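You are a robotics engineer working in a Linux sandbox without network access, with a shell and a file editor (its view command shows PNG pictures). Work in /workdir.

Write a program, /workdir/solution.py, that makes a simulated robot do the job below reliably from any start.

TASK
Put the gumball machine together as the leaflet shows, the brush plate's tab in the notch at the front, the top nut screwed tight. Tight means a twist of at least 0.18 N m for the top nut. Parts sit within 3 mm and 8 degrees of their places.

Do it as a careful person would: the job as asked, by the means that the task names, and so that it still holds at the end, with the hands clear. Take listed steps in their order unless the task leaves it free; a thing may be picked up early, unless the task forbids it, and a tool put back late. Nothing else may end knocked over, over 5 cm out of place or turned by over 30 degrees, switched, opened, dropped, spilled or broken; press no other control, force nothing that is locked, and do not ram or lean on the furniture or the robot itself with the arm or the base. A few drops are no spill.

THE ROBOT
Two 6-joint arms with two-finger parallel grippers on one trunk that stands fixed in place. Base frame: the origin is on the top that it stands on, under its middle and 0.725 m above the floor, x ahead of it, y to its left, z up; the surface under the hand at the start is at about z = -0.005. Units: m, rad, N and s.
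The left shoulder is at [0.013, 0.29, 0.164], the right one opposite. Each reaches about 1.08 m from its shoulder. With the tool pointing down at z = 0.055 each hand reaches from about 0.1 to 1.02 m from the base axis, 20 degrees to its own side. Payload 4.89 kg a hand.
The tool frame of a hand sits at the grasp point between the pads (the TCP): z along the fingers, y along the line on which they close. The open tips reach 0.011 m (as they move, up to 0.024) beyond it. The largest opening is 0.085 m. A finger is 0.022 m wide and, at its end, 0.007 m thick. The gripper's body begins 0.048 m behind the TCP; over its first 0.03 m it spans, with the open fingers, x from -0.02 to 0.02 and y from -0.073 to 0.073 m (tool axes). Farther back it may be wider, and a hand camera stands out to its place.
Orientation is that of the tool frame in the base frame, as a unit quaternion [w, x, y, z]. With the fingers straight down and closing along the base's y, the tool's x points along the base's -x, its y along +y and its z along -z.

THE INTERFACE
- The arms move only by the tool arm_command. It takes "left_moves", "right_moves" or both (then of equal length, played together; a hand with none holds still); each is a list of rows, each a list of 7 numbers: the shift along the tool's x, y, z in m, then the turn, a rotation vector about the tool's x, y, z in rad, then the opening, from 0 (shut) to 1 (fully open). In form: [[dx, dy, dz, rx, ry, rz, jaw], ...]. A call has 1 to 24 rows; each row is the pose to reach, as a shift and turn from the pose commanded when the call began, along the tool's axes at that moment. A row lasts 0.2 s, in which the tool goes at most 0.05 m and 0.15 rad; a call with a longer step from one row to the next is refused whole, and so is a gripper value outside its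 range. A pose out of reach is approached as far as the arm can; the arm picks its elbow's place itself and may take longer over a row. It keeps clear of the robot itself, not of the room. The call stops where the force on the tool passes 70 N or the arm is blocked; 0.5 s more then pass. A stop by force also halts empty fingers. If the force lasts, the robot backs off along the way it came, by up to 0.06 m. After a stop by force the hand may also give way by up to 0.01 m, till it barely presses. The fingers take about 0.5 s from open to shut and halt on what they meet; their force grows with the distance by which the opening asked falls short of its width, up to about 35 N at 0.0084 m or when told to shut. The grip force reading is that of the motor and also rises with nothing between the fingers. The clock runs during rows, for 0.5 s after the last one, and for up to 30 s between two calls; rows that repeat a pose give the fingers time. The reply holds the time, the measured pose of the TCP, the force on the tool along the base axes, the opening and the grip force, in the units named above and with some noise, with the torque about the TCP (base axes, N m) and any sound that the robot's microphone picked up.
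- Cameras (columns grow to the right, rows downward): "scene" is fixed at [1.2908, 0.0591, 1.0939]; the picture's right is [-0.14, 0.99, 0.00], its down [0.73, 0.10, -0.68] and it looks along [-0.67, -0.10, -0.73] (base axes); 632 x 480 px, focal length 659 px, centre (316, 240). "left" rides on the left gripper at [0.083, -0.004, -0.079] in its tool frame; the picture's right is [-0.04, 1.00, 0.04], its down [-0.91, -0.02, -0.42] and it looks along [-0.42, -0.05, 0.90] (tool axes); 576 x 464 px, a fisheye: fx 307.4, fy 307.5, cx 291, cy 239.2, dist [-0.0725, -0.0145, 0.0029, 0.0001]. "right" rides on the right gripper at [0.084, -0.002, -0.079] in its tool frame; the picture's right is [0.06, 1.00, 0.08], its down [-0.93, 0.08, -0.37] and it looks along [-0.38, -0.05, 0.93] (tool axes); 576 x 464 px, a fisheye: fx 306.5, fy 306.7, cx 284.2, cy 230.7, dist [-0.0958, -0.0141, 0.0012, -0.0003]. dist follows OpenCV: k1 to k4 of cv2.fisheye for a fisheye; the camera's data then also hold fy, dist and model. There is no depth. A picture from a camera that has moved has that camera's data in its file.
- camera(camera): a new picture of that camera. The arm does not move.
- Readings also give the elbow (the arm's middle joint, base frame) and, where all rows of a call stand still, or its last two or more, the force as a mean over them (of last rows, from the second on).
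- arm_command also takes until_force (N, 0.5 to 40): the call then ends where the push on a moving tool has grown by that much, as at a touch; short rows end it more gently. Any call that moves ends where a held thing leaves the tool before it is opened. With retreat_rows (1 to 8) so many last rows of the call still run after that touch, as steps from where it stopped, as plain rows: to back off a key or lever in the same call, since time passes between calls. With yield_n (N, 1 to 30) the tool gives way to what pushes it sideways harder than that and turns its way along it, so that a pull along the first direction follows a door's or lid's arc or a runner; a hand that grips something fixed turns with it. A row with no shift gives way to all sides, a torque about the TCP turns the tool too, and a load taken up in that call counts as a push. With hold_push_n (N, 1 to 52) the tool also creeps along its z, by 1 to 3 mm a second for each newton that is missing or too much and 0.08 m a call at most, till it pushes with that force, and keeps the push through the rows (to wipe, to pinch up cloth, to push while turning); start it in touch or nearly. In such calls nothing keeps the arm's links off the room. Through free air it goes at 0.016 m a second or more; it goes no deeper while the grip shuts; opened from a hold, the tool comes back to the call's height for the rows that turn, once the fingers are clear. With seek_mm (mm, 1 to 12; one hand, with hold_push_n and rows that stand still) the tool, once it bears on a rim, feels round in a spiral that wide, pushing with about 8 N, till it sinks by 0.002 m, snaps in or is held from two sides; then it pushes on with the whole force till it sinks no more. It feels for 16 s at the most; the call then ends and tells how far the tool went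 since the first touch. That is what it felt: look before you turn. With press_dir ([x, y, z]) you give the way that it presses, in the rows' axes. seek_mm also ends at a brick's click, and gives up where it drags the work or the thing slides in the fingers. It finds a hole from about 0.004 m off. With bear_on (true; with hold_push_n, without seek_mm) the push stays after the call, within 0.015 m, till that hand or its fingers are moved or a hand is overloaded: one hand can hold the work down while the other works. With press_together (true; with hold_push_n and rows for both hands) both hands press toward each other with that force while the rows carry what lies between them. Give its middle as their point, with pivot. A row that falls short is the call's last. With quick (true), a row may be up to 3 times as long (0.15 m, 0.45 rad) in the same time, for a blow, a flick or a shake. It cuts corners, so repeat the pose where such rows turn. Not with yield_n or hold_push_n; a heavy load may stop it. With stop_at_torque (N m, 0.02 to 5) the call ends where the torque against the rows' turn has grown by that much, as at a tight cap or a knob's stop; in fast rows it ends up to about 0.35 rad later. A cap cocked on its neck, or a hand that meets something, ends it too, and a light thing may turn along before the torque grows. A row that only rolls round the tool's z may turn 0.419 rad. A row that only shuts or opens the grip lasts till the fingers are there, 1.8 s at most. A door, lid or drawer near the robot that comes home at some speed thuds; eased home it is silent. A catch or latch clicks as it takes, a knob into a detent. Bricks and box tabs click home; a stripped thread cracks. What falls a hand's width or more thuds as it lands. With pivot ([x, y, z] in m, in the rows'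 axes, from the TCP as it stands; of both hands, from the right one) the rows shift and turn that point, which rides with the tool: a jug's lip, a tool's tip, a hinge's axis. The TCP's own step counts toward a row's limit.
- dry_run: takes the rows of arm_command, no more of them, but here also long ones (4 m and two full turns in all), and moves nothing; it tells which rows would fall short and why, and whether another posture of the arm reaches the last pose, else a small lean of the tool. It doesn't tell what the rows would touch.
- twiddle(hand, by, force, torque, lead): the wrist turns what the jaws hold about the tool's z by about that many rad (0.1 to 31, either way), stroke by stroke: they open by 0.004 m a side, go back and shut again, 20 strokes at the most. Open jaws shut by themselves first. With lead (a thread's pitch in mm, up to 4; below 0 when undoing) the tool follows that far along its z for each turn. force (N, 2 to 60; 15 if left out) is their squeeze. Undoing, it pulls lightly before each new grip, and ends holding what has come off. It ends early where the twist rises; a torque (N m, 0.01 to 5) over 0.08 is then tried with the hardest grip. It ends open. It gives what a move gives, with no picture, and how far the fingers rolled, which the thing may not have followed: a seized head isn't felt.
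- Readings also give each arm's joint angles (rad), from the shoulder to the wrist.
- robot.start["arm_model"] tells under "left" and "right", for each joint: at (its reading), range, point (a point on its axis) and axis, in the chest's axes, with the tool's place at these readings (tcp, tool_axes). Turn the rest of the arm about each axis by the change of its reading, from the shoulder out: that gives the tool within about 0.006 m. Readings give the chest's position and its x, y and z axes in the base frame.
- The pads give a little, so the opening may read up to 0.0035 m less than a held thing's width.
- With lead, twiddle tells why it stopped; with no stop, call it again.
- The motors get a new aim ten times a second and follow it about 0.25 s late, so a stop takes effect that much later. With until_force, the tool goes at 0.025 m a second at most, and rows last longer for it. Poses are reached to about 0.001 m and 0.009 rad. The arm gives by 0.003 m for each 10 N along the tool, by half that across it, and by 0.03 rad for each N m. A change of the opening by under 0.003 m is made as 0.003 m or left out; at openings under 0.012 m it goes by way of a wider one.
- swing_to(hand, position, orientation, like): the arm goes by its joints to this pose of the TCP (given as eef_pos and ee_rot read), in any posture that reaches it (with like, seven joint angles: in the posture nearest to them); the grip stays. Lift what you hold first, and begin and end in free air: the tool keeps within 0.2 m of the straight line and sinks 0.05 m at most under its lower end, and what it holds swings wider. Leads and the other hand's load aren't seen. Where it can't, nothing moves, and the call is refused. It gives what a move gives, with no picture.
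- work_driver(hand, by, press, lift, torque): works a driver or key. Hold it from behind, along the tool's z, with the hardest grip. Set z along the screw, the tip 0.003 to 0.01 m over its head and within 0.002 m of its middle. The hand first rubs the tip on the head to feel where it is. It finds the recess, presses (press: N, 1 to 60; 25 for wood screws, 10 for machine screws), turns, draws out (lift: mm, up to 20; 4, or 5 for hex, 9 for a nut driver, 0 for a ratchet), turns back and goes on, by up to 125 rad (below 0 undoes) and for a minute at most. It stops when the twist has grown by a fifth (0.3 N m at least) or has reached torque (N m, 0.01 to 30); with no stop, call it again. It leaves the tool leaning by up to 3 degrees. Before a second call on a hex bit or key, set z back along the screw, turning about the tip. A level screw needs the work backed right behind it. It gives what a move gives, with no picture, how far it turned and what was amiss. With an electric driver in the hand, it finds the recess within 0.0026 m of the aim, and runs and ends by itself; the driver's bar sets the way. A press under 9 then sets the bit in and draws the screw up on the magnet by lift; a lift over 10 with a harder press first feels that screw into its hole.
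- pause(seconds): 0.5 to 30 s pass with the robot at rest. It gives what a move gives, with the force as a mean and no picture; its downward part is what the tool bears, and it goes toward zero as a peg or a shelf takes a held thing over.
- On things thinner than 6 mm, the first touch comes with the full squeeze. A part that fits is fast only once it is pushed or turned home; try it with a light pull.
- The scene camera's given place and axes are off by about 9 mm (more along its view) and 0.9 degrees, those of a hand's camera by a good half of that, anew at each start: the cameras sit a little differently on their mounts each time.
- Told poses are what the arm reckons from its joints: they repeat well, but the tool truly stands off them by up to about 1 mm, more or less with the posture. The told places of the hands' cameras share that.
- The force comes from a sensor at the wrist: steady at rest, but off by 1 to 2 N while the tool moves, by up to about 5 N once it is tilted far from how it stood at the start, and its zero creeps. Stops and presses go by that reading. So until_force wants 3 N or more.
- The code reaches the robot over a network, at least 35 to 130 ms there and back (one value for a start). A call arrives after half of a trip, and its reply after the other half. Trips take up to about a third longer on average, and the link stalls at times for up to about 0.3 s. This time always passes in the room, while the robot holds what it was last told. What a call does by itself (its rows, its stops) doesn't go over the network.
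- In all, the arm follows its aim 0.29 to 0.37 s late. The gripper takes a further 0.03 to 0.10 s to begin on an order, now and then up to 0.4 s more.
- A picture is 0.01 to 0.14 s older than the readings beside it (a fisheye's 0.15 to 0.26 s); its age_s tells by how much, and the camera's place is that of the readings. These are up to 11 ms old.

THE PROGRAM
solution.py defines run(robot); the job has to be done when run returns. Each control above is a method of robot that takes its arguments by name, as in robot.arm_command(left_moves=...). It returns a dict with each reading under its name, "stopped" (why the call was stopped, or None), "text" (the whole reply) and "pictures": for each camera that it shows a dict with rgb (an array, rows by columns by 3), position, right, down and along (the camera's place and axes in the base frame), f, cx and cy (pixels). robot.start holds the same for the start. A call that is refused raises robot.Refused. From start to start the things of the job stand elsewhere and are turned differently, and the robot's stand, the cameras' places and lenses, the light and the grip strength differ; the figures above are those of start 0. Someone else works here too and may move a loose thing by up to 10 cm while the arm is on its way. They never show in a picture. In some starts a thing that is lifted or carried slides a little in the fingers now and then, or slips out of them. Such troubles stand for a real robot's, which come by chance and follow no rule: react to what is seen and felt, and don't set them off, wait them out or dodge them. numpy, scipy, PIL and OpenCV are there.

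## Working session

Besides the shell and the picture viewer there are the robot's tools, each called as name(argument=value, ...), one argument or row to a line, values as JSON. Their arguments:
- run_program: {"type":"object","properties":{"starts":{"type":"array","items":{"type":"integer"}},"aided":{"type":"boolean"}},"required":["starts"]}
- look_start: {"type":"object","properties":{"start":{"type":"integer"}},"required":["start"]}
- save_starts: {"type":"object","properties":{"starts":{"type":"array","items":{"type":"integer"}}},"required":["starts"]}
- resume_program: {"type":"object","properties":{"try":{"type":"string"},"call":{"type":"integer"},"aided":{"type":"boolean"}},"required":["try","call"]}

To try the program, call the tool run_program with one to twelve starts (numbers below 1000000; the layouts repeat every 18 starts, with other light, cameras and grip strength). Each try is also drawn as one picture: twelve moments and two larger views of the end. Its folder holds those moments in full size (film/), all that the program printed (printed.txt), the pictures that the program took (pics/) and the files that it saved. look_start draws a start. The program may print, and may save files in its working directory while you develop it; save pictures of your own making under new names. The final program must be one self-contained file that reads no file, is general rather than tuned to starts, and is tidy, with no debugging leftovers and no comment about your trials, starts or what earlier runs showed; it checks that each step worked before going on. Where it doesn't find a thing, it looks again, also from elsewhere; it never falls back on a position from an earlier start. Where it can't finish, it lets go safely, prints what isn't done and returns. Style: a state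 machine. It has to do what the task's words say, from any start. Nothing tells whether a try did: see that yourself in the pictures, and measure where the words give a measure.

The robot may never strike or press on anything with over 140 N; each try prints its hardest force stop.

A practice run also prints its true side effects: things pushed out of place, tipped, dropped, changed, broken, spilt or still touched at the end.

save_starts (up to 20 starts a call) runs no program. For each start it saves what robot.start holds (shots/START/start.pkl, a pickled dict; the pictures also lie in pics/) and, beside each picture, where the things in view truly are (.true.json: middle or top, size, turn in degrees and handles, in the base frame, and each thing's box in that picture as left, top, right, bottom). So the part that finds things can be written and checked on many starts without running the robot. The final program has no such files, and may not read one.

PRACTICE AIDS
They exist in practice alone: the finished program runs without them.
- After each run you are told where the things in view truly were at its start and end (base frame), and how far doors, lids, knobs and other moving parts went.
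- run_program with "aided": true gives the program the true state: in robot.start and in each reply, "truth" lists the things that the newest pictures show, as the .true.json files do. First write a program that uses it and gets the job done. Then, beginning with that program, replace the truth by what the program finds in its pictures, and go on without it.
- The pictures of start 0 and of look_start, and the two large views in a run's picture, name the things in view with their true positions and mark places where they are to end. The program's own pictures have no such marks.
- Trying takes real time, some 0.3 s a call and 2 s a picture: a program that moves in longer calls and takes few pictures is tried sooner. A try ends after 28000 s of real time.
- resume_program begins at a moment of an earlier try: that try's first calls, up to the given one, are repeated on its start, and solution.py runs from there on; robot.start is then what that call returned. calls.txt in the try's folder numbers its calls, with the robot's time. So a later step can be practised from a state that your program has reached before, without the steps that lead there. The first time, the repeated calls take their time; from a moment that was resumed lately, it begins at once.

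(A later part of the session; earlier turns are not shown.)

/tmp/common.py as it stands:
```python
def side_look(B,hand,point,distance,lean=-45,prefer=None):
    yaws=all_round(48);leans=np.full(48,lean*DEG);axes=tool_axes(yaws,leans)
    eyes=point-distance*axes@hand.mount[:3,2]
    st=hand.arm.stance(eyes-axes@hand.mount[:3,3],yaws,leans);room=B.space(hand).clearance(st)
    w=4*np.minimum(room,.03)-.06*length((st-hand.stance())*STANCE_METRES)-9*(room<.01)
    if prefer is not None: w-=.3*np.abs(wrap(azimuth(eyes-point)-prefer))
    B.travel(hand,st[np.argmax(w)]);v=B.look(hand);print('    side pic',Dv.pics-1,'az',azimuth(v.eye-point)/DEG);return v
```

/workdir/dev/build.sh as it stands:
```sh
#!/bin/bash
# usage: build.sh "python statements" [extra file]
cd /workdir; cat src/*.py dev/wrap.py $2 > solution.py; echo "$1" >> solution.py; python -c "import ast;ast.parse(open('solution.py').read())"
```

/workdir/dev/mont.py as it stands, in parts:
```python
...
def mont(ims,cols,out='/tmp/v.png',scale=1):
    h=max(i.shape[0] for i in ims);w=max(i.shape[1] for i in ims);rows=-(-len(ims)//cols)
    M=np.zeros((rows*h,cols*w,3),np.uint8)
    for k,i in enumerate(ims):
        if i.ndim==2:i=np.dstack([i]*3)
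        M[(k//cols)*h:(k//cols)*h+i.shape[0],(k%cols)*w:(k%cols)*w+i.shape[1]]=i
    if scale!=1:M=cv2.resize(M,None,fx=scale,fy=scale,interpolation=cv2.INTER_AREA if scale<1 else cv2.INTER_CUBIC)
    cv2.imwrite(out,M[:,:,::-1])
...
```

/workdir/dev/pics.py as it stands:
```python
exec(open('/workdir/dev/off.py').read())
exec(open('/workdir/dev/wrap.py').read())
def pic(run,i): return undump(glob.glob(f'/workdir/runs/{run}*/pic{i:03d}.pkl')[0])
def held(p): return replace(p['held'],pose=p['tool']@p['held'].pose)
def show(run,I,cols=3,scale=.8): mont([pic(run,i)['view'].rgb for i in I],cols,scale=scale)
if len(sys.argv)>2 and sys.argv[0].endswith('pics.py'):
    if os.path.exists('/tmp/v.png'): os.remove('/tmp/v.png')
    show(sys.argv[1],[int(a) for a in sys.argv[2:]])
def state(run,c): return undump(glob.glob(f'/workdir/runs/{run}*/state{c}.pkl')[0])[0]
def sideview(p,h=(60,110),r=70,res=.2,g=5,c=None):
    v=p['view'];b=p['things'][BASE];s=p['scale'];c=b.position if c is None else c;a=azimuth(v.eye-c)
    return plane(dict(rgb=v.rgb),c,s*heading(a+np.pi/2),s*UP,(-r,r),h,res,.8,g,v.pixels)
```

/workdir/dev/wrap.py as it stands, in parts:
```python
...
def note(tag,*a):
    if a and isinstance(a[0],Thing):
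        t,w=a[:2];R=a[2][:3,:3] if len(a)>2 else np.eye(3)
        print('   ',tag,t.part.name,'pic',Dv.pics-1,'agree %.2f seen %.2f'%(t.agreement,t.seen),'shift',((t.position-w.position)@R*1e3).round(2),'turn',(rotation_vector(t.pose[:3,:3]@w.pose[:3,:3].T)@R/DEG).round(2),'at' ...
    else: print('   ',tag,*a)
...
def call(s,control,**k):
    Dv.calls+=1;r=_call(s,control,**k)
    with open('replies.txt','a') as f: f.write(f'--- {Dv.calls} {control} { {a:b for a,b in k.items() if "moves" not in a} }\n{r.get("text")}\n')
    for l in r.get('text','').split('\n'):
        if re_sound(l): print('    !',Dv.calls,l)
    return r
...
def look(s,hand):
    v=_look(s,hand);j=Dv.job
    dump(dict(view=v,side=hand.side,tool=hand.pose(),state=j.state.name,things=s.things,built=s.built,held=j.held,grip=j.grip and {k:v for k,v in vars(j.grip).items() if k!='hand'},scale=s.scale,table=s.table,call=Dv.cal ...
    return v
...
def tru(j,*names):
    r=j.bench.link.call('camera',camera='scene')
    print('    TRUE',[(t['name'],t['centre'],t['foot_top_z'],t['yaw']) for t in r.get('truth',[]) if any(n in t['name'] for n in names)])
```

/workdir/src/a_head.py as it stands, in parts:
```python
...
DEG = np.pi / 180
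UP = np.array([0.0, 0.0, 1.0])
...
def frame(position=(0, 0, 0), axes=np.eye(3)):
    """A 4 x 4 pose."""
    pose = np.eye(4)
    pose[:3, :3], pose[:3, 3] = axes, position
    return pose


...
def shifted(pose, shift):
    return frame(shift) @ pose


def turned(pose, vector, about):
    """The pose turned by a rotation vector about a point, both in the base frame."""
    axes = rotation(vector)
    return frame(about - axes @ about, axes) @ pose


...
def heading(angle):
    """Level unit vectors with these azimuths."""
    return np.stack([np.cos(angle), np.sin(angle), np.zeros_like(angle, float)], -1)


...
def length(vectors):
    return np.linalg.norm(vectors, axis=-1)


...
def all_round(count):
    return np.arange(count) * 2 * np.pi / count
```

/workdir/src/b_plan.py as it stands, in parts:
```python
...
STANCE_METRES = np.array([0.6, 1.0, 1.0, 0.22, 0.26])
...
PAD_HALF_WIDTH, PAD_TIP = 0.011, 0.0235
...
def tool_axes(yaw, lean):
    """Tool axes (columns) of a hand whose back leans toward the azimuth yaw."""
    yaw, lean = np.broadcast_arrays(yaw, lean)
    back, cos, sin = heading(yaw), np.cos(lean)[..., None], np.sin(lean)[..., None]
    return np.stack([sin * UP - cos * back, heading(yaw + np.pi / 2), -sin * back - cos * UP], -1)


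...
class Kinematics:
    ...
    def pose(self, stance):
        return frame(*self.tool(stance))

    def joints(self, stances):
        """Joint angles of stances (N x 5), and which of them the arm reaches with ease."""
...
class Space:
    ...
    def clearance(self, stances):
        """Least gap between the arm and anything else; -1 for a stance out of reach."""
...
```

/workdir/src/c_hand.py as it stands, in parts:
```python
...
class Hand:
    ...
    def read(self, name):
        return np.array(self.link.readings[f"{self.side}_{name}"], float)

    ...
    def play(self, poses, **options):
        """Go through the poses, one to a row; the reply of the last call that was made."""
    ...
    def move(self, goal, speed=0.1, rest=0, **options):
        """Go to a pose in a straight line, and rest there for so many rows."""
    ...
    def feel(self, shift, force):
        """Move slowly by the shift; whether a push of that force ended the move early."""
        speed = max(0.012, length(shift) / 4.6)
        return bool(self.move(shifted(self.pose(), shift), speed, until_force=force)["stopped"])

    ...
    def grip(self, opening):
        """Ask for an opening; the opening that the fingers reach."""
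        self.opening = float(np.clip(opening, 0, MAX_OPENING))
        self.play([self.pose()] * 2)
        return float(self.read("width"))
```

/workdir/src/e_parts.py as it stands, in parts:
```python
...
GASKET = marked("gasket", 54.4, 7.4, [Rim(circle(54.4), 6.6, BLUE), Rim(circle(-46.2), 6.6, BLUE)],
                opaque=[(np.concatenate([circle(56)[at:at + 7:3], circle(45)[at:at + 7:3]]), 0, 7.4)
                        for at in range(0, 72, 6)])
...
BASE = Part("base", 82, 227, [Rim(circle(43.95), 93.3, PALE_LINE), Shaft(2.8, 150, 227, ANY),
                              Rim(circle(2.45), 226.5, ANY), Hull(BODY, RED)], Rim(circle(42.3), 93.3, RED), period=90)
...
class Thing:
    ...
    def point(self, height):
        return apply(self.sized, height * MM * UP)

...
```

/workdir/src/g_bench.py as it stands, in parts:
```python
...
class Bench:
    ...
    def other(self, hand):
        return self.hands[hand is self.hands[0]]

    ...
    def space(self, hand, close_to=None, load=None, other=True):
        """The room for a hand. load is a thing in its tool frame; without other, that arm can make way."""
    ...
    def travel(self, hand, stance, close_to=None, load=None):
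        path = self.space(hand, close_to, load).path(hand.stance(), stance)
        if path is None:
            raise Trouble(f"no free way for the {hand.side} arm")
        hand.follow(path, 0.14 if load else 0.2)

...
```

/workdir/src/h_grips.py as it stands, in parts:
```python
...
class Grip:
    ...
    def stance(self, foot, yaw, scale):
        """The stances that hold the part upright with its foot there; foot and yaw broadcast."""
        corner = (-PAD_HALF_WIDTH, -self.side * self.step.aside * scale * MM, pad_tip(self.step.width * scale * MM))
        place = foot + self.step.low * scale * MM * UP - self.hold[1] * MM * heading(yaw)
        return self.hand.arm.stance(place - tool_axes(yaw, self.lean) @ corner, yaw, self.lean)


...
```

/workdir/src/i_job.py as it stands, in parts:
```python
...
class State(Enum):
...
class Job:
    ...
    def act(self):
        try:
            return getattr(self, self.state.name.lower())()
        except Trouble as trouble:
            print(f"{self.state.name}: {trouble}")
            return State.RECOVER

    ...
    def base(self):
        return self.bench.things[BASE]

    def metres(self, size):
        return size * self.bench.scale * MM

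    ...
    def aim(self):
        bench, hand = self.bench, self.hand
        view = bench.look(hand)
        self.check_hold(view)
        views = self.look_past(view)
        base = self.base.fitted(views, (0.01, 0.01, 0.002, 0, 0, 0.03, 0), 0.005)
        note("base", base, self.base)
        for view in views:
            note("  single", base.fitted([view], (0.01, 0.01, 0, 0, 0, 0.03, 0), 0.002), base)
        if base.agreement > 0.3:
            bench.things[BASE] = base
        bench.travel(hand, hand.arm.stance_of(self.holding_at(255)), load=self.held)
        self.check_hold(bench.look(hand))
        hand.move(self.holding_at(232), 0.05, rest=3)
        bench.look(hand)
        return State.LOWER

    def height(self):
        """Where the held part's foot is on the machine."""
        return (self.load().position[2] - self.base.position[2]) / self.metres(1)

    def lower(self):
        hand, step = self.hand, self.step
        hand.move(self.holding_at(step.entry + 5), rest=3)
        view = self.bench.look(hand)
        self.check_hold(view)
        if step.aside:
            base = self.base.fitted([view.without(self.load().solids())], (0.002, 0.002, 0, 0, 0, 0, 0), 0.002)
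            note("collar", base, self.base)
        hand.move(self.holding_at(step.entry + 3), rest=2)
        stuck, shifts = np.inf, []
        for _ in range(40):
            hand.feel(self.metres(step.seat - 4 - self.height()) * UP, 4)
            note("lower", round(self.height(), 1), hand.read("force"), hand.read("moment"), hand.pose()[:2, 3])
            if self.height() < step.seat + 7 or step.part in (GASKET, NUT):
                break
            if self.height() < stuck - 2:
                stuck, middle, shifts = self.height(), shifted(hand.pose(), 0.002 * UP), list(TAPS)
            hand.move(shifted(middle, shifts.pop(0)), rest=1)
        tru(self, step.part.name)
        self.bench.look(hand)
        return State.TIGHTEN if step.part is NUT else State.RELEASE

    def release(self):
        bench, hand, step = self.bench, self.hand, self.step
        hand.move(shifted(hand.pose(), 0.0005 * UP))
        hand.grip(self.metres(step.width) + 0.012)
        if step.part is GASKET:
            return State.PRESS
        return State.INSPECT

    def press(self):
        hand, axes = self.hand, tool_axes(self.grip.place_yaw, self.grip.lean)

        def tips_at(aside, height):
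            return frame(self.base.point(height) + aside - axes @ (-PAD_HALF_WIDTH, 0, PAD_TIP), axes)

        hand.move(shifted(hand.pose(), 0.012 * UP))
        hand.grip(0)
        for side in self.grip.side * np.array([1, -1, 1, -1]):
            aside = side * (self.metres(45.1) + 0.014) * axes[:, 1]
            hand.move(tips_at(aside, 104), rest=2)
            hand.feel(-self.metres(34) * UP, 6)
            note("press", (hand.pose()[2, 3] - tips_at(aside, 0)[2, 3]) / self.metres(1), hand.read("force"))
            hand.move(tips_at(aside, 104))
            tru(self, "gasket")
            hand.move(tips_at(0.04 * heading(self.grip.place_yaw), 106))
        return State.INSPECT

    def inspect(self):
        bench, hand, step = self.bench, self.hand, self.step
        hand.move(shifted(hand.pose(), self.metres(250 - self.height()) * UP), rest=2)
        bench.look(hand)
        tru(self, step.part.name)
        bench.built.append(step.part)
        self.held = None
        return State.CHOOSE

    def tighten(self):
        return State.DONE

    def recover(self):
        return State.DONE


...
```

View /tmp/v.png

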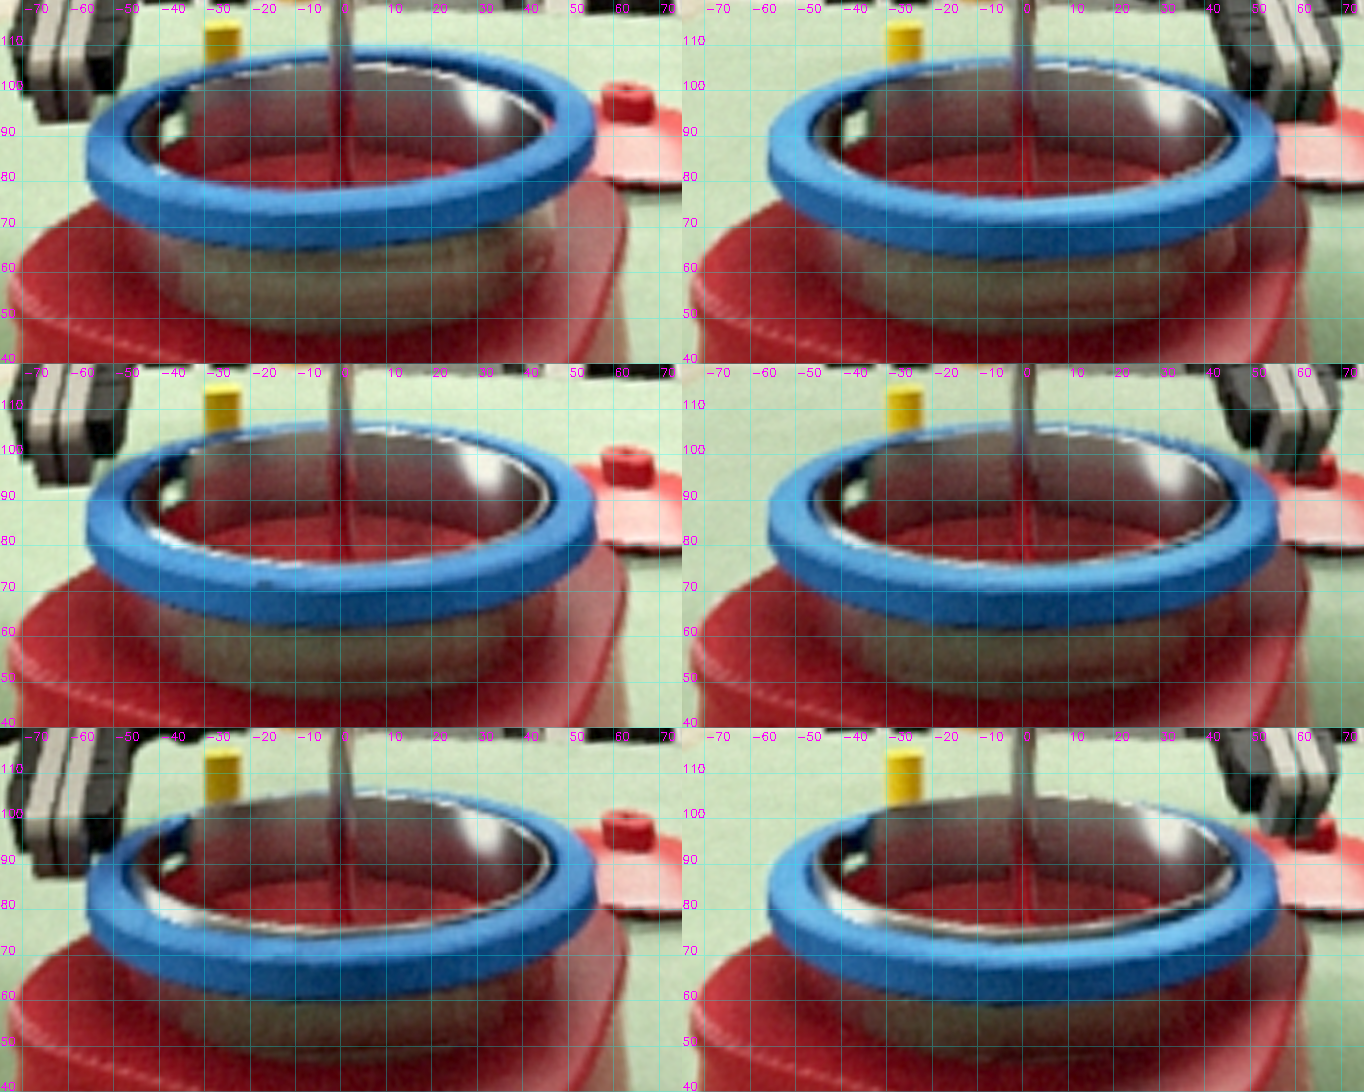

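```bash
cd /workdir && cat > /tmp/probe.py <<'E'
def probe(j):
    B=j.bench;h=j.hand;o=B.other(h)
    side_look(B,o,j.base.point(80),.24,prefer=j.grip.place_yaw+np.pi)
    j.release()
    axes=tool_axes(j.grip.place_yaw,j.grip.lean)
    def tips_at(aside,height): return frame(j.base.point(height)+aside-axes@(-PAD_HALF_WIDTH,0,PAD_TIP),axes)
    h.move(shifted(h.pose(),0.012*UP));h.grip(0)
    for k in range(3):
        tru(j,'gasket');B.link.call('pause',seconds=15)
    tru(j,'gasket');B.look(o)
    for side,zs in zip(j.grip.side*np.array([1,-1,1,-1]),((92,90,88,86),(92,90,88,86,84,82,80),(86,84,82,80,78,77,76,75,74,73),(80,78,77,76,75,74,73))):
        h.move(tips_at(0.04*heading(j.grip.place_yaw),106))
        aside=side*(j.metres(45.1)+0.015)*axes[:,1]
        h.move(tips_at(aside,104),rest=3)
        f=h.read('mean force')
        for z in zs:
            h.move(tips_at(aside,z),.02)
            note("press",z,round((h.pose()[2,3]-tips_at(aside,0)[2,3])/j.metres(1),1),(h.read("force")-f)@np.c_[heading(j.grip.place_yaw),side*axes[:,1],UP])
            if h.read('force')[2]-f[2]>14: break
        B.look(o)
        h.move(tips_at(aside,104));tru(j,"gasket")
E
dev/build.sh "Dv.resume=('020',61)" "/tmp/common.py /tmp/probe.py"
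```

```text
(no output)
```

resume_program(
  try="020_start1",
  call=61,
  aided=true,
)

```text
start 1: the program ran to its end; ended at 240 s after 60 calls; force stops 0; side effects: none; picture: runs/023_start1/film.png
truly, at the start (base frame, m): candy wheel middle [0.226, -0.279, 0.009], turned 146.0 degrees; brush plate middle [0.273, -0.051, 0.004], turned 157.0 degrees; rod sleeve middle [0.496, -0.221, 0.037], turned 144.0 degrees; gasket middle [0.762, -0.349, -0.001], turned 98.0 degrees; globe middle [0.175, 0.133, 0.056], turned 65.0 degrees; gumball machine lid middle [0.462, -0.427, 0.011], turned 150.0 degrees; top nut middle [0.147, -0.052, 0.007], turned 162.0 degrees; leaflet middle [0.338, -0.6, 0.118], turned 130.0 degrees; gumball machine base middle [0.345, -0.166, 0.116], turned 121.0 degrees
truly, at the end (base frame, m): candy wheel middle [0.226, -0.279, 0.009], turned 146.0 degrees; brush plate middle [0.273, -0.051, 0.004], turned 157.0 degrees; rod sleeve middle [0.496, -0.221, 0.037], turned 144.0 degrees; gasket middle [0.34, -0.169, 0.076], turned 106.0 degrees; globe middle [0.175, 0.133, 0.056], turned 65.0 degrees; gumball machine lid middle [0.462, -0.427, 0.011], turned 150.0 degrees; top nut middle [0.147, -0.052, 0.007], turned 162.0 degrees; gumball machine base middle [0.345, -0.166, 0.116], turned 121.0 degrees
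    side pic 24 az 145.09732565932669
    TRUE [('gasket', [0.34, -0.17, 0.094], [0.089, 0.099], 105.0)]
    TRUE [('gasket', [0.34, -0.17, 0.094], [0.089, 0.099], 105.0)]
    TRUE [('gasket', [0.34, -0.17, 0.094], [0.089, 0.099], 105.0)]
    TRUE [('gasket', [0.34, -0.17, 0.094], [0.089, 0.099], 105.0)]
    press 92 92.5 [-0.3791  1.2234  2.18  ]
    press 90 90.1 [0.2977 2.7957 2.08  ]
    press 88 87.8 [-0.9281  3.2725  3.68  ]
    press 86 86.5 [-1.7549  1.4404  3.68  ]
    TRUE [('gasket', [0.34, -0.169, 0.09], [0.077, 0.104], 106.0)]
    press 92 93.8 [-0.7571  2.6113  5.12  ]
    press 90 89.7 [0.0589 3.1979 5.92  ]
    press 88 88.4 [-0.908   5.8728  5.92  ]
    press 86 85.2 [0.8642 6.2032 5.52  ]
    press 84 84.2 [-0.8348  6.146   5.82  ]
    press 82 82.6 [-1.1446  6.0826  9.22  ]
    press 80 80.2 [-2.6829  3.3469  9.62  ]
    TRUE [('gasket', [0.34, -0.17, 0.083], [0.071, 0.095], 106.0)]
    press 86 87.1 [-0.1682  1.2287  6.19  ]
    press 84 84.5 [-0.0208  3.684   6.49  ]
    press 82 82.0 [-1.1689  7.6954  5.79  ]
    press 80 80.1 [0.873 6.632 5.79 ]
    press 78 77.5 [0.339  3.7072 5.69  ]
    press 77 77.5 [-0.0708  3.5974  7.09  ]
    press 76 77.1 [-0.6244  1.8385 10.69  ]
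    press 75 72.8 [-0.0146  2.2947  4.39  ]
    press 74 73.4 [ 1.4978  2.1143 -0.41  ]
    press 73 72.9 [1.4978 2.1143 0.89  ]
    TRUE [('gasket', [0.34, -0.169, 0.078], [0.069, 0.087], 106.0)]
    press 80 81.9 [ 1.2243 -0.0206  5.6   ]
    press 78 78.2 [-0.3917  0.7784  8.1   ]
    press 77 77.5 [ 0.0064  6.089  10.    ]
    press 76 77.2 [-1.2463  6.0586 14.    ]
    press 75 77.2 [-4.9015  7.9897 22.8   ]
    TRUE [('gasket', [0.34, -0.169, 0.076], [0.069, 0.082], 106.0)]
```

```bash
cd /workdir && rm -f /tmp/v.png; cat runs/023*/printed.txt; cat > /tmp/t.py <<'E'
exec(open('/workdir/dev/pics.py').read())
mont([sideview(pic('023',i),(40,120),g=10,r=75,res=.22) for i in range(26,30)],2)
E
python /tmp/t.py
```

```text
    side pic 24 az 145.09732565932669
    TRUE [('gasket', [0.34, -0.17, 0.094], [0.089, 0.099], 105.0)]
    TRUE [('gasket', [0.34, -0.17, 0.094], [0.089, 0.099], 105.0)]
    TRUE [('gasket', [0.34, -0.17, 0.094], [0.089, 0.099], 105.0)]
    TRUE [('gasket', [0.34, -0.17, 0.094], [0.089, 0.099], 105.0)]
    press 92 92.5 [-0.3791  1.2234  2.18  ]
    press 90 90.1 [0.2977 2.7957 2.08  ]
    press 88 87.8 [-0.9281  3.2725  3.68  ]
    press 86 86.5 [-1.7549  1.4404  3.68  ]
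    TRUE [('gasket', [0.34, -0.169, 0.09], [0.077, 0.104], 106.0)]
    press 92 93.8 [-0.7571  2.6113  5.12  ]
    press 90 89.7 [0.0589 3.1979 5.92  ]
    press 88 88.4 [-0.908   5.8728  5.92  ]
    press 86 85.2 [0.8642 6.2032 5.52  ]
    press 84 84.2 [-0.8348  6.146   5.82  ]
    press 82 82.6 [-1.1446  6.0826  9.22  ]
    press 80 80.2 [-2.6829  3.3469  9.62  ]
    TRUE [('gasket', [0.34, -0.17, 0.083], [0.071, 0.095], 106.0)]
    press 86 87.1 [-0.1682  1.2287  6.19  ]
    press 84 84.5 [-0.0208  3.684   6.49  ]
    press 82 82.0 [-1.1689  7.6954  5.79  ]
    press 80 80.1 [0.873 6.632 5.79 ]
    press 78 77.5 [0.339  3.7072 5.69  ]
    press 77 77.5 [-0.0708  3.5974  7.09  ]
    press 76 77.1 [-0.6244  1.8385 10.69  ]
    press 75 72.8 [-0.0146  2.2947  4.39  ]
    press 74 73.4 [ 1.4978  2.1143 -0.41  ]
    press 73 72.9 [1.4978 2.1143 0.89  ]
    TRUE [('gasket', [0.34, -0.169, 0.078], [0.069, 0.087], 106.0)]
    press 80 81.9 [ 1.2243 -0.0206  5.6   ]
    press 78 78.2 [-0.3917  0.7784  8.1   ]
    press 77 77.5 [ 0.0064  6.089  10.    ]
    press 76 77.2 [-1.2463  6.0586 14.    ]
    press 75 77.2 [-4.9015  7.9897 22.8   ]
    TRUE [('gasket', [0.34, -0.169, 0.076], [0.069, 0.082], 106.0)]
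```

View /tmp/v.png

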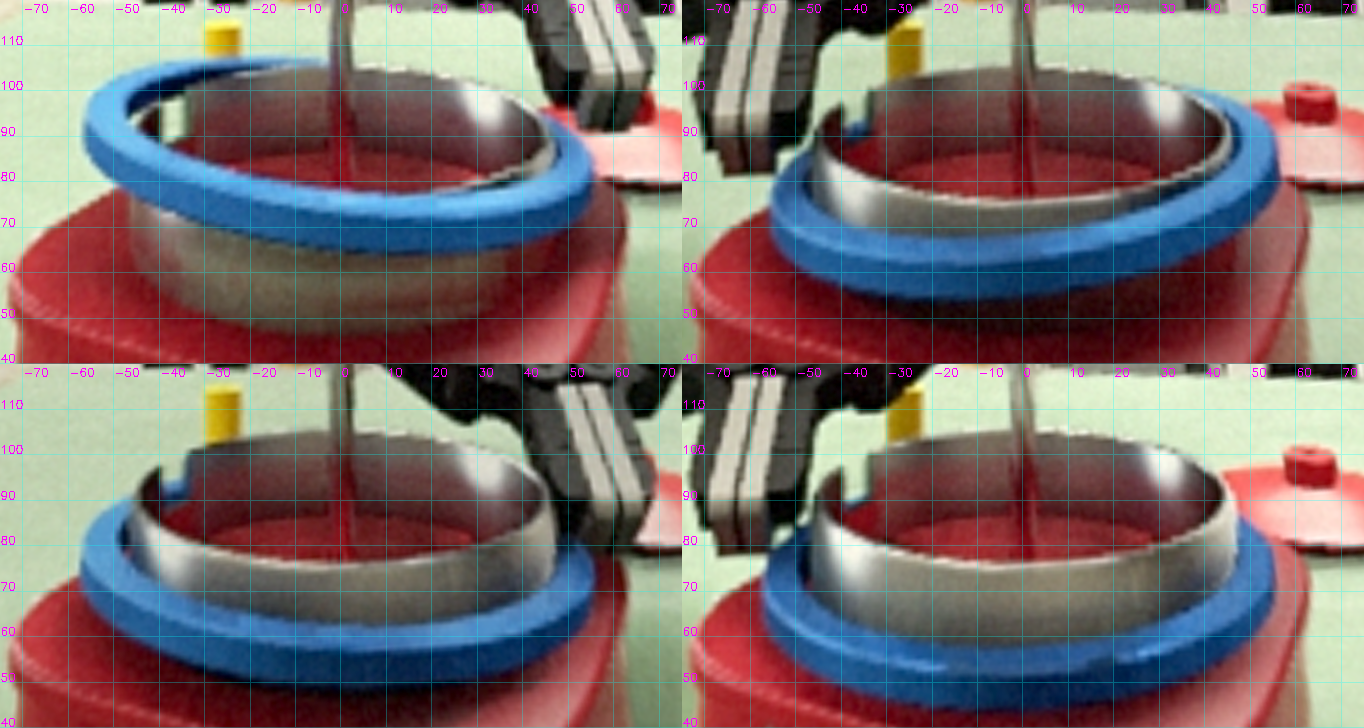

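```bash
cd /workdir && python - <<'E'
import re
s=open('src/i_job.py').read()
a=s.index('    def press(self):');b=s.index('    def inspect(self):')
s=s[:a]+'''    def press(self):
        """Walk the gasket down the collar with the shut fingers, on two opposite sides by turns."""
        bench, hand, lean = self.bench, self.hand, -14 * DEG

        def stances(yaws, height):
            edge = self.base.point(height) - (self.metres(45.1) + 0.0025) * heading(yaws)
            return hand.arm.stance(edge - tool_axes(yaws, lean) @ (-PAD_HALF_WIDTH, 0, PAD_TIP), yaws, lean)

        hand.move(shifted(hand.pose(), self.metres(250 - self.height()) * UP), rest=2)
        hand.grip(0)
        halves = all_round(24)[:, None] + np.linspace(0, np.pi, 24)
        room = bench.space(hand, BASE).clearance([stances(halves, height) for height in (76, 110, 250)]).min((0, 2))
        apart = length((stances(halves, 250)[:, [0, -1]] - hand.stance()) * STANCE_METRES)
        best, end = np.unravel_index(np.argmax(np.minimum(room, 0.04)[:, None] - 0.01 * apart), apart.shape)
        note("room", room[best])
        yaws = halves[best, ::-1 if end else 1]
        bench.travel(hand, stances(yaws[0], 250))
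        for goal in (92, 86, 74, 74, 74):
            above = hand.arm.pose(stances(yaws[0], 106))
            hand.move(above, rest=2)
            r = hand.feel(self.metres(goal - 106) * UP, 18)
            note("press", r, 106 + (hand.pose()[2, 3] - above[2, 3]) / self.metres(1), hand.read("force"))
            bench.look(hand)
            hand.move(above)
            tru(self, "gasket", "base")
            hand.play([hand.arm.pose(stance) for stance in stances(yaws, 106)])
            yaws = yaws[::-1]
        hand.move(hand.arm.pose(stances(yaws[0], 250)))
        bench.built.append(GASKET)
        self.held = None
        return State.CHOOSE

'''+s[b:]
s=s.replace("(0.01, 0.01, 0.002, 0, 0, 0.03, 0), 0.005)","(0.01, 0.01, 0, 0, 0, 0.03, 0), 0.005)").replace("for _ in range(40):","for _ in range(10):")
open('src/i_job.py','w').write(s)
E
cat > /tmp/probe.py <<'E'
def probe(j):
    j.base.pose[2,3]=j.bench.table
    while j.state.name not in('TIGHTEN','DONE'): j.state=j.act()
    j.act()
E
dev/build.sh "Dv.resume=('020',61)" "/tmp/common.py /tmp/probe.py"
```

```text
(no output)
```

resume_program(
  try="020_start1",
  call=61,
  aided=true,
)

```text
start 1: the program ran to its end; ended at 358 s after 135 calls; force stops 0; side effects: gum knob is still touched; picture: runs/024_start1/film.png
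truly, at the start (base frame, m): candy wheel middle [0.226, -0.279, 0.009], turned 146.0 degrees; brush plate middle [0.273, -0.051, 0.004], turned 157.0 degrees; rod sleeve middle [0.496, -0.221, 0.037], turned 144.0 degrees; gasket middle [0.762, -0.349, -0.001], turned 98.0 degrees; globe middle [0.175, 0.133, 0.056], turned 65.0 degrees; gumball machine lid middle [0.462, -0.427, 0.011], turned 150.0 degrees; top nut middle [0.147, -0.052, 0.007], turned 162.0 degrees; leaflet middle [0.338, -0.6, 0.118], turned 130.0 degrees; gumball machine base middle [0.345, -0.166, 0.116], turned 121.0 degrees
truly, at the end (base frame, m): candy wheel middle [0.226, -0.279, 0.009], turned 146.0 degrees; brush plate middle [0.273, -0.051, 0.004], turned 157.0 degrees; rod sleeve middle [0.496, -0.221, 0.037], turned 144.0 degrees; gasket middle [0.34, -0.169, 0.075], turned 105.0 degrees; globe middle [0.34, -0.169, 0.14], turned 19.0 degrees; gumball machine lid middle [0.339, -0.169, 0.21], turned -166.0 degrees; top nut middle [0.34, -0.17, 0.248], turned 169.0 degrees; gumball machine base middle [0.345, -0.166, 0.116], turned 121.0 degrees
ift [-0.06  0.51  0.  ] turn [ 0.    0.   -0.53] at [ 0.3393 -0.1686 -0.0042]
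      single base pic 47 agree 0.76 seen 0.56 shift [ 0.74 -0.66  0.  ] turn [0.   0.   1.01] at [ 0.3401 -0.1697 -0.0042]
    held lid pic 48 agree 0.69 seen 0.67 shift [-0.06  0.08  0.07] turn [ 0.09 -0.54  0.  ] at [ 0.3391 -0.1688  0.2672]
[call 156 t 299 real 162] 5 LOWER
    held lid pic 50 agree 0.72 seen 0.68 shift [0.03 0.08 0.31] turn [-0.21  0.12  0.  ] at [ 0.3395 -0.1691  0.2435]
    lower 185.5 [ 2.1  0.5 -3.7] [-0.19  0.41 -0.04] [ 0.3459 -0.1663]
    TRUE [('gumball machine lid', [0.339, -0.169, 0.21], [0.193, 0.228], -166.0)]
[call 162 t 308 real 175] 5 RELEASE
[call 164 t 310 real 179] 5 INSPECT
    TRUE [('gumball machine lid', [0.339, -0.169, 0.21], [0.193, 0.227], -166.0)]
[call 167 t 312 real 181] 6 CHOOSE
    grip left {'hold': (0, -11), 'side': 0, 'pick_yaw': 292, 'place_yaw': 300}
[call 167 t 312 real 181] 6 APPROACH
    seen top nut pic 53 agree 0.96 seen 1.00 shift [-0.33  0.26  0.  ] turn [0. 0. 0.] at [ 0.1471 -0.052  -0.0042]
    seen top nut pic 54 agree 0.77 seen 1.00 shift [-0.   -0.34  0.  ] turn [0. 0. 0.] at [ 0.1471 -0.0523 -0.0042]
[call 172 t 324 real 190] 6 GRASP
    width 0.0256 0.02557643364554025
    held top nut pic 55 agree 0.81 seen 0.81 shift [-0.79 -0.06  1.21] turn [-0.41  0.28  0.  ] at [ 0.1467 -0.0516 -0.003 ]
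    held top nut pic 56 agree 0.67 seen 0.81 shift [-0.44 -0.13  0.15] turn [-0.36  0.25  0.  ] at [ 0.146  -0.0513  0.0971]
[call 180 t 335 real 201] 6 CARRY
[call 181 t 341 real 207] 6 AIM
    held top nut pic 57 agree 0.71 seen 0.81 shift [-0.27 -0.07  0.19] turn [-0.17  0.15 -0.  ] at [ 0.3381 -0.1697  0.2682]
    base base pic 59 agree 0.43 seen 2.00 shift [ 0.3  -0.21  0.  ] turn [ 0.    0.   -0.13] at [ 0.3396 -0.1693 -0.0042]
      single base pic 59 agree 0.33 seen 1.00 shift [0.36 0.   0.  ] turn [ 0.   0.  -0.6] at [ 0.34   -0.1693 -0.0042]
      single base pic 59 agree 0.52 seen 1.00 shift [-0.3   0.03  0.  ] turn [0.   0.   0.23] at [ 0.3393 -0.1693 -0.0042]
    held top nut pic 60 agree 0.67 seen 0.81 shift [ 0.26 -0.11  0.13] turn [-0.1  -0.04 -0.  ] at [ 0.3396 -0.1695  0.2677]
[call 190 t 353 real 223] 6 LOWER
    held top nut pic 62 agree 0.71 seen 0.81 shift [-0.5   0.04 -0.14] turn [-0.22  0.21 -0.  ] at [ 0.3393 -0.1691  0.2429]
    lower 227.3 [-1.7  0.7  0.2] [-0.01 -0.09  0.01] [ 0.3394 -0.1702]
    TRUE [('top nut', [0.34, -0.17, 0.248], [0.235, 0.261], 169.0)]
[call 196 t 358 real 230] 6 TIGHTEN
```

```bash
cd /workdir && cat runs/024*/printed.txt | cut -c1-200 | head -75
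```

```text
[call 61 t 132 real 0] 3 RELEASE
[call 63 t 135 real 2] 3 PRESS
    room 0.028746020623325166
    press False 92.85863687370515 [-1.1 -3.1  3. ]
    TRUE [('gasket', [0.34, -0.169, 0.092], [0.083, 0.1], 105.0), ('gumball machine base', [0.345, -0.166, 0.116], [-0.005, 0.237], 121.0)]
    press False 88.9175088260277 [-0.8  2.2  5.7]
    TRUE [('gasket', [0.34, -0.169, 0.088], [0.08, 0.097], 105.0), ('gumball machine base', [0.345, -0.166, 0.116], [-0.005, 0.237], 121.0)]
    press False 79.1585250889216 [-4.2 -3.  16.4]
    TRUE [('gasket', [0.34, -0.169, 0.082], [0.067, 0.097], 106.0), ('gumball machine base', [0.345, -0.166, 0.116], [-0.005, 0.237], 121.0)]
    press False 78.31399765013359 [-1.1  2.1 12.8]
    TRUE [('gasket', [0.34, -0.169, 0.076], [0.07, 0.082], 105.0), ('gumball machine base', [0.345, -0.166, 0.116], [-0.005, 0.237], 121.0)]
    press False 78.31399765013359 [-4.4 -2.6 15.1]
    TRUE [('gasket', [0.34, -0.169, 0.075], [0.07, 0.08], 105.0), ('gumball machine base', [0.345, -0.166, 0.116], [-0.005, 0.237], 121.0)]
[call 97 t 206 real 63] 4 CHOOSE
    grip right {'hold': (42, -1), 'side': -1, 'pick_yaw': 60, 'place_yaw': 375}
[call 97 t 206 real 63] 4 APPROACH
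    seen globe pic 29 agree 0.83 seen 0.81 shift [-1.24  1.31  0.  ] turn [0. 0. 0.] at [ 0.1742  0.1331 -0.0042]
    seen globe pic 30 agree 0.65 seen 0.79 shift [0.69 0.37 0.  ] turn [0. 0. 0.] at [ 0.1749  0.1334 -0.0042]
[call 103 t 218 real 73] 4 GRASP
    width 0.0043 0.004262738940923374
    held globe pic 31 agree 0.67 seen 0.59 shift [ 1.42  0.34 -0.8 ] turn [ 0.65 -0.14  0.  ] at [ 0.1754  0.1348 -0.005 ]
    held globe pic 32 agree 0.63 seen 0.58 shift [ 0.06 -0.19 -0.51] turn [-0.13 -0.22  0.  ] at [0.1744 0.1356 0.0952]
[call 111 t 229 real 84] 4 CARRY
[call 113 t 236 real 91] 4 AIM
    held globe pic 33 agree 0.62 seen 0.59 shift [ 0.06 -0.39 -0.28] turn [-0.38 -0.16 -0.  ] at [ 0.3384 -0.1689  0.268 ]
    base base pic 35 agree 0.75 seen 1.95 shift [ 0.45 -0.49  0.  ] turn [0.   0.   0.08] at [ 0.3396 -0.1698 -0.0042]
      single base pic 35 agree 0.70 seen 0.94 shift [0.   0.13 0.  ] turn [ 0.    0.   -0.09] at [ 0.3396 -0.1697 -0.0042]
      single base pic 35 agree 0.81 seen 1.00 shift [ 0.03 -0.15  0.  ] turn [0.   0.   0.05] at [ 0.3396 -0.17   -0.0042]
    held globe pic 36 agree 0.60 seen 0.59 shift [-0.41 -0.88 -0.46] turn [-0.42  0.16  0.  ] at [ 0.3403 -0.1688  0.2685]
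[call 122 t 247 real 105] 4 LOWER
    held globe pic 38 agree 0.44 seen 0.60 shift [-0.98  0.54  0.24] turn [ 0.3   0.76 -0.  ] at [ 0.3374 -0.1699  0.1018]
    collar base pic 38 agree 0.79 seen 0.57 shift [-0.02  0.33  0.  ] turn [0. 0. 0.] at [ 0.3396 -0.1695 -0.0042]
    lower 77.6 [ 1.4  0.1 -4.5] [-0.14  0.36 -0.08] [ 0.3598 -0.2176]
    TRUE [('globe', [0.34, -0.17, 0.141], [0.079, 0.203], 19.0)]
[call 128 t 254 real 116] 4 RELEASE
[call 130 t 257 real 118] 4 INSPECT
    TRUE [('globe', [0.34, -0.17, 0.14], [0.078, 0.202], 19.0)]
[call 133 t 260 real 121] 5 CHOOSE
    grip right {'hold': (50, 4), 'side': 0, 'pick_yaw': 338, 'place_yaw': 382}
[call 133 t 260 real 121] 5 APPROACH
    seen lid pic 41 agree 1.00 seen 1.00 shift [-0.05  0.1   0.  ] turn [0. 0. 0.] at [ 0.4619 -0.4264 -0.0042]
    seen lid pic 42 agree 1.00 seen 0.97 shift [ 0.32 -0.01  0.  ] turn [0. 0. 0.] at [ 0.4622 -0.4264 -0.0042]
[call 137 t 266 real 126] 5 GRASP
    width 0.0256 0.02536329669849408
    held lid pic 43 agree 1.00 seen 0.68 shift [-0.53  0.25 -0.79] turn [-0.03 -0.02 -0.  ] at [ 0.4618 -0.426  -0.005 ]
    held lid pic 44 agree 0.76 seen 0.67 shift [ 0.04  0.72 -0.09] turn [ 0.28 -0.31 -0.  ] at [ 0.4618 -0.4261  0.095 ]
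[call 145 t 277 real 136] 5 CARRY
[call 147 t 285 real 144] 5 AIM
    held lid pic 45 agree 0.62 seen 0.67 shift [-0.04 -0.51 -0.51] turn [-0.12  0.31  0.  ] at [ 0.3382 -0.1697  0.268 ]
    base base pic 47 agree 0.76 seen 1.04 shift [-0.24  0.77  0.  ] turn [0.   0.   0.28] at [ 0.3393 -0.1691 -0.0042]
      single base pic 47 agree 0.80 seen 0.48 shift [-0.06  0.51  0.  ] turn [ 0.    0.   -0.53] at [ 0.3393 -0.1686 -0.0042]
      single base pic 47 agree 0.76 seen 0.56 shift [ 0.74 -0.66  0.  ] turn [0.   0.   1.01] at [ 0.3401 -0.1697 -0.0042]
    held lid pic 48 agree 0.69 seen 0.67 shift [-0.06  0.08  0.07] turn [ 0.09 -0.54  0.  ] at [ 0.3391 -0.1688  0.2672]
[call 156 t 299 real 162] 5 LOWER
    held lid pic 50 agree 0.72 seen 0.68 shift [0.03 0.08 0.31] turn [-0.21  0.12  0.  ] at [ 0.3395 -0.1691  0.2435]
    lower 185.5 [ 2.1  0.5 -3.7] [-0.19  0.41 -0.04] [ 0.3459 -0.1663]
    TRUE [('gumball machine lid', [0.339, -0.169, 0.21], [0.193, 0.228], -166.0)]
[call 162 t 308 real 175] 5 RELEASE
[call 164 t 310 real 179] 5 INSPECT
    TRUE [('gumball machine lid', [0.339, -0.169, 0.21], [0.193, 0.227], -166.0)]
[call 167 t 312 real 181] 6 CHOOSE
    grip left {'hold': (0, -11), 'side': 0, 'pick_yaw': 292, 'place_yaw': 300}
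[call 167 t 312 real 181] 6 APPROACH
    seen top nut pic 53 agree 0.96 seen 1.00 shift [-0.33  0.26  0.  ] turn [0. 0. 0.] at [ 0.1471 -0.052  -0.0042]
    seen top nut pic 54 agree 0.77 seen 1.00 shift [-0.   -0.34  0.  ] turn [0. 0. 0.] at [ 0.1471 -0.0523 -0.0042]
[call 172 t 324 real 190] 6 GRASP
    width 0.0256 0.02557643364554025
    held top nut pic 55 agree 0.81 seen 0.81 shift [-0.79 -0.06  1.21] turn [-0.41  0.28  0.  ] at [ 0.1467 -0.0516 -0.003 ]
    held top nut pic 56 agree 0.67 seen 0.81 shift [-0.44 -0.13  0.15] turn [-0.36  0.25  0.  ] at [ 0.146  -0.0513  0.0971]
[call 180 t 335 real 201] 6 CARRY
[call 181 t 341 real 207] 6 AIM
    held top nut pic 57 agree 0.71 seen 0.81 shift [-0.27 -0.07  0.19] turn [-0.17  0.15 -0.  ] at [ 0.3381 -0.1697  0.2682]
    base base pic 59 agree 0.43 seen 2.00 shift [ 0.3  -0.21  0.  ] turn [ 0.    0.   -0.13] at [ 0.3396 -0.1693 -0.0042]
      single base pic 59 agree 0.33 seen 1.00 shift [0.36 0.   0.  ] turn [ 0.   0.  -0.6] at [ 0.34   -0.1693 -0.0042]
      single base pic 59 agree 0.52 seen 1.00 shift [-0.3   0.03  0.  ] turn [0.   0.   0.23] at [ 0.3393 -0.1693 -0.0042]
```

```bash
cd /workdir && cat > /tmp/probe.py <<'E'
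def probe(j):
    h=j.hand;B=j.bench;o=B.other(h)
    def say(r): print([l for l in r['text'].split('\n') if not l.startswith(('left','right','chest'))],round(j.height(),1),h.pose()[:3,3],h.read('force'),h.read('moment'),h.read('width'),h.joints()[-1])
    side_look(B,o,j.base.point(220),.24,lean=-55)
    print(h.joints())
    for a in (-2.0,2.0,2.0):
        p=h.pose();c=j.base.position
        say(h.play([turned(p,-x*UP,c) for x in np.linspace(0,a,16)[1:]],hold_push_n=4,stop_at_torque=.15));tru(j,'top nut');B.look(o)
    h.move(shifted(h.pose(),.001*UP),rest=3);print('pull',j.height(),h.read('force'))
    print('pull',h.feel(.003*UP,3),j.height(),h.read('force'));tru(j,'top nut');B.look(o)
E
dev/build.sh "Dv.resume=('024',196)" "/tmp/common.py /tmp/probe.py"; tail -3 runs/024*/calls.txt
```

```text
194 357.6 s arm_command
195 357.7 s camera
196 357.8 s camera
```

resume_program(
  try="024_start1",
  call=196,
  aided=true,
)

```text
start 1: the program ran to its end; ended at 375 s after 15 calls; force stops 0; side effects: gum knob is still touched; picture: runs/025_start1/film.png
truly, at the start (base frame, m): candy wheel middle [0.226, -0.279, 0.009], turned 146.0 degrees; brush plate middle [0.273, -0.051, 0.004], turned 157.0 degrees; rod sleeve middle [0.496, -0.221, 0.037], turned 144.0 degrees; gasket middle [0.762, -0.349, -0.001], turned 98.0 degrees; globe middle [0.175, 0.133, 0.056], turned 65.0 degrees; gumball machine lid middle [0.462, -0.427, 0.011], turned 150.0 degrees; top nut middle [0.147, -0.052, 0.007], turned 162.0 degrees; leaflet middle [0.338, -0.6, 0.118], turned 130.0 degrees; gumball machine base middle [0.345, -0.166, 0.116], turned 121.0 degrees
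truly, at the end (base frame, m): candy wheel middle [0.226, -0.279, 0.009], turned 146.0 degrees; brush plate middle [0.273, -0.051, 0.004], turned 157.0 degrees; rod sleeve middle [0.496, -0.221, 0.037], turned 144.0 degrees; gasket middle [0.34, -0.169, 0.075], turned 105.0 degrees; globe middle [0.34, -0.169, 0.14], turned 19.0 degrees; gumball machine lid middle [0.339, -0.169, 0.21], turned -166.0 degrees; top nut middle [0.339, -0.169, 0.244], turned -10.0 degrees; gumball machine base middle [0.345, -0.166, 0.116], turned 121.0 degrees
    side pic 64 az -179.5604194725744
[ 0.93   0.356  1.363  1.737  1.592 -0.117]
['time: 364.3', 'stopped in row 7 (left hand): the torque grew by the amount asked; the commanded pose is now the measured one'] 223.8 [ 0.341  -0.1703  0.26  ] [ 2.6 -0.8  0.3] [-0.11 -0.05  0.02] 0.0256 0.578
    TRUE [('top nut', [0.339, -0.169, 0.244], [0.232, 0.257], -163.0)]
['time: 368.4'] 223.6 [ 0.3377 -0.1702  0.2598] [ 2.5 -0.1  2.8] [0.02 0.01 0.02] 0.0256 -1.452
    TRUE [('top nut', [0.339, -0.169, 0.244], [0.231, 0.257], 82.0)]
['time: 372.1'] 223.2 [ 0.3384 -0.1676  0.2593] [ 3.6 -1.3  2.8] [-0.17  0.05  0.01] 0.0256 -3.061
    TRUE [('top nut', [0.339, -0.169, 0.244], [0.231, 0.256], -10.0)]
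pull 223.15044110786405 [ 4.  -1.2  2.6]
pull True 223.14830385346593 [ 1.1 -0.3  0.2]
    TRUE [('top nut', [0.339, -0.169, 0.244], [0.231, 0.256], -10.0)]
```

```bash
cd /workdir && rm -f /tmp/v.png; cat > /tmp/t.py <<'E'
exec(open('/workdir/dev/pics.py').read())
mont([sideview(pic('025',i),(190,270),g=10,r=40,res=.18) for i in range(64,69)],3)
E
python /tmp/t.py
```

```text
(no output)
```

View /tmp/v.png

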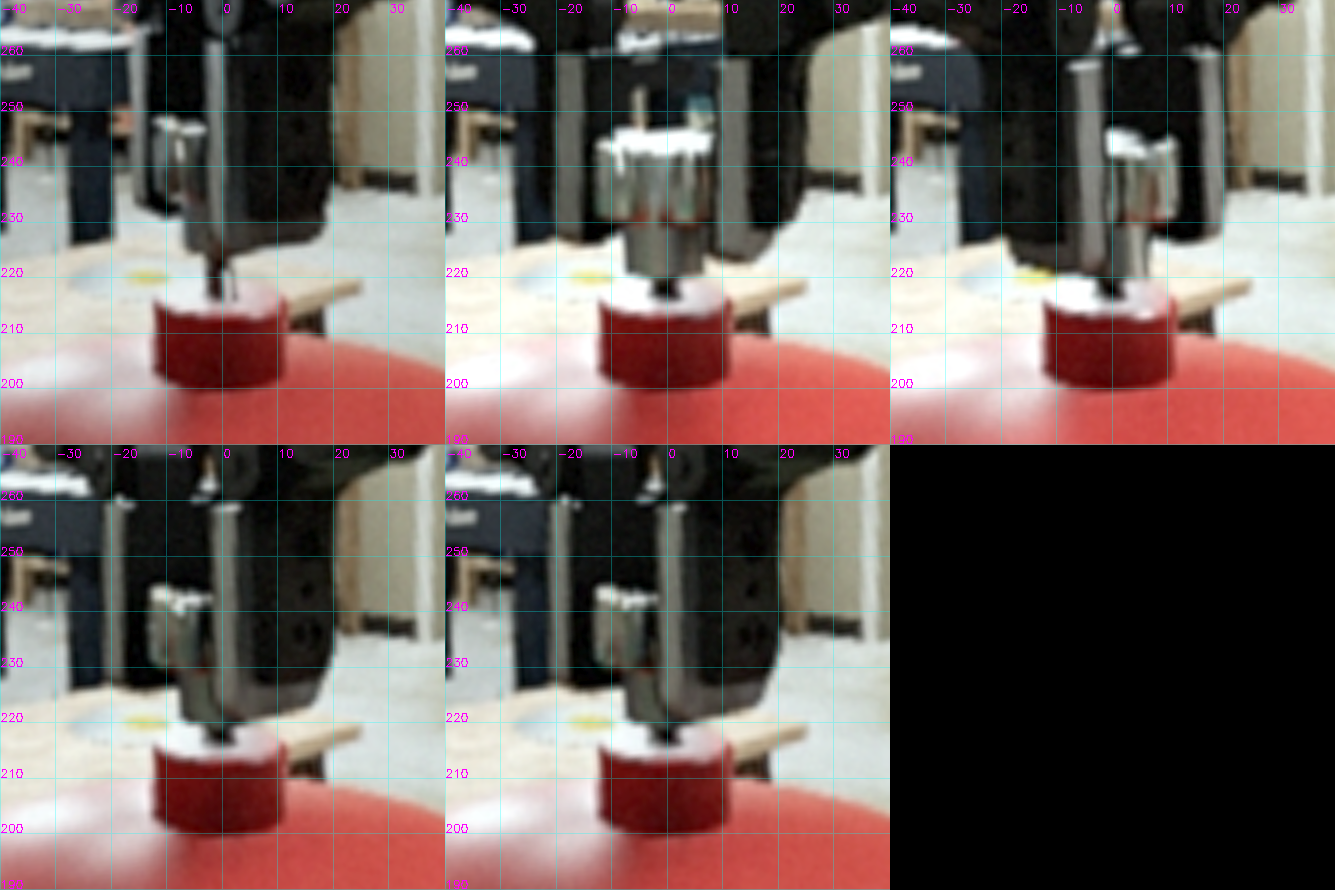

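```bash
cd /workdir && cat > /tmp/probe.py <<'E'
def probe(j):
    h=j.hand;B=j.bench;o=B.other(h)
    def say(r): print([l for l in r['text'].split('\n') if not l.startswith(('left','right','chest'))],round(j.height(),1),h.pose()[:3,3],h.read('force'),h.read('moment'),h.read('width'),h.joints()[-1])
    side_look(B,o,j.base.point(220),.24,lean=-55)
    say(h.play([h.pose()]*8,hold_push_n=5));tru(j,'top nut')
    for a in (2.0,):
        p=h.pose();c=j.base.position
        say(h.play([turned(p,-x*UP,p[:3,3]) for x in np.linspace(0,a,16)[1:]],hold_push_n=4));tru(j,'top nut');B.look(o)
    print('pull',h.feel(.003*UP,7),j.height(),h.read('force'));tru(j,'top nut');B.look(o)
    for k in range(4):
        r=B.link.call('twiddle',hand=h.side,by=20,torque=.28,lead=1.0);say(r);tru(j,'top nut','base','lid');B.look(o);B.look(h)
        print({k:v for k,v in r.items() if not k.startswith(('left','right','chest','text','truth'))})
E
dev/build.sh "Dv.resume=('024',196)" "/tmp/common.py /tmp/probe.py"
```

```text
(no output)
```

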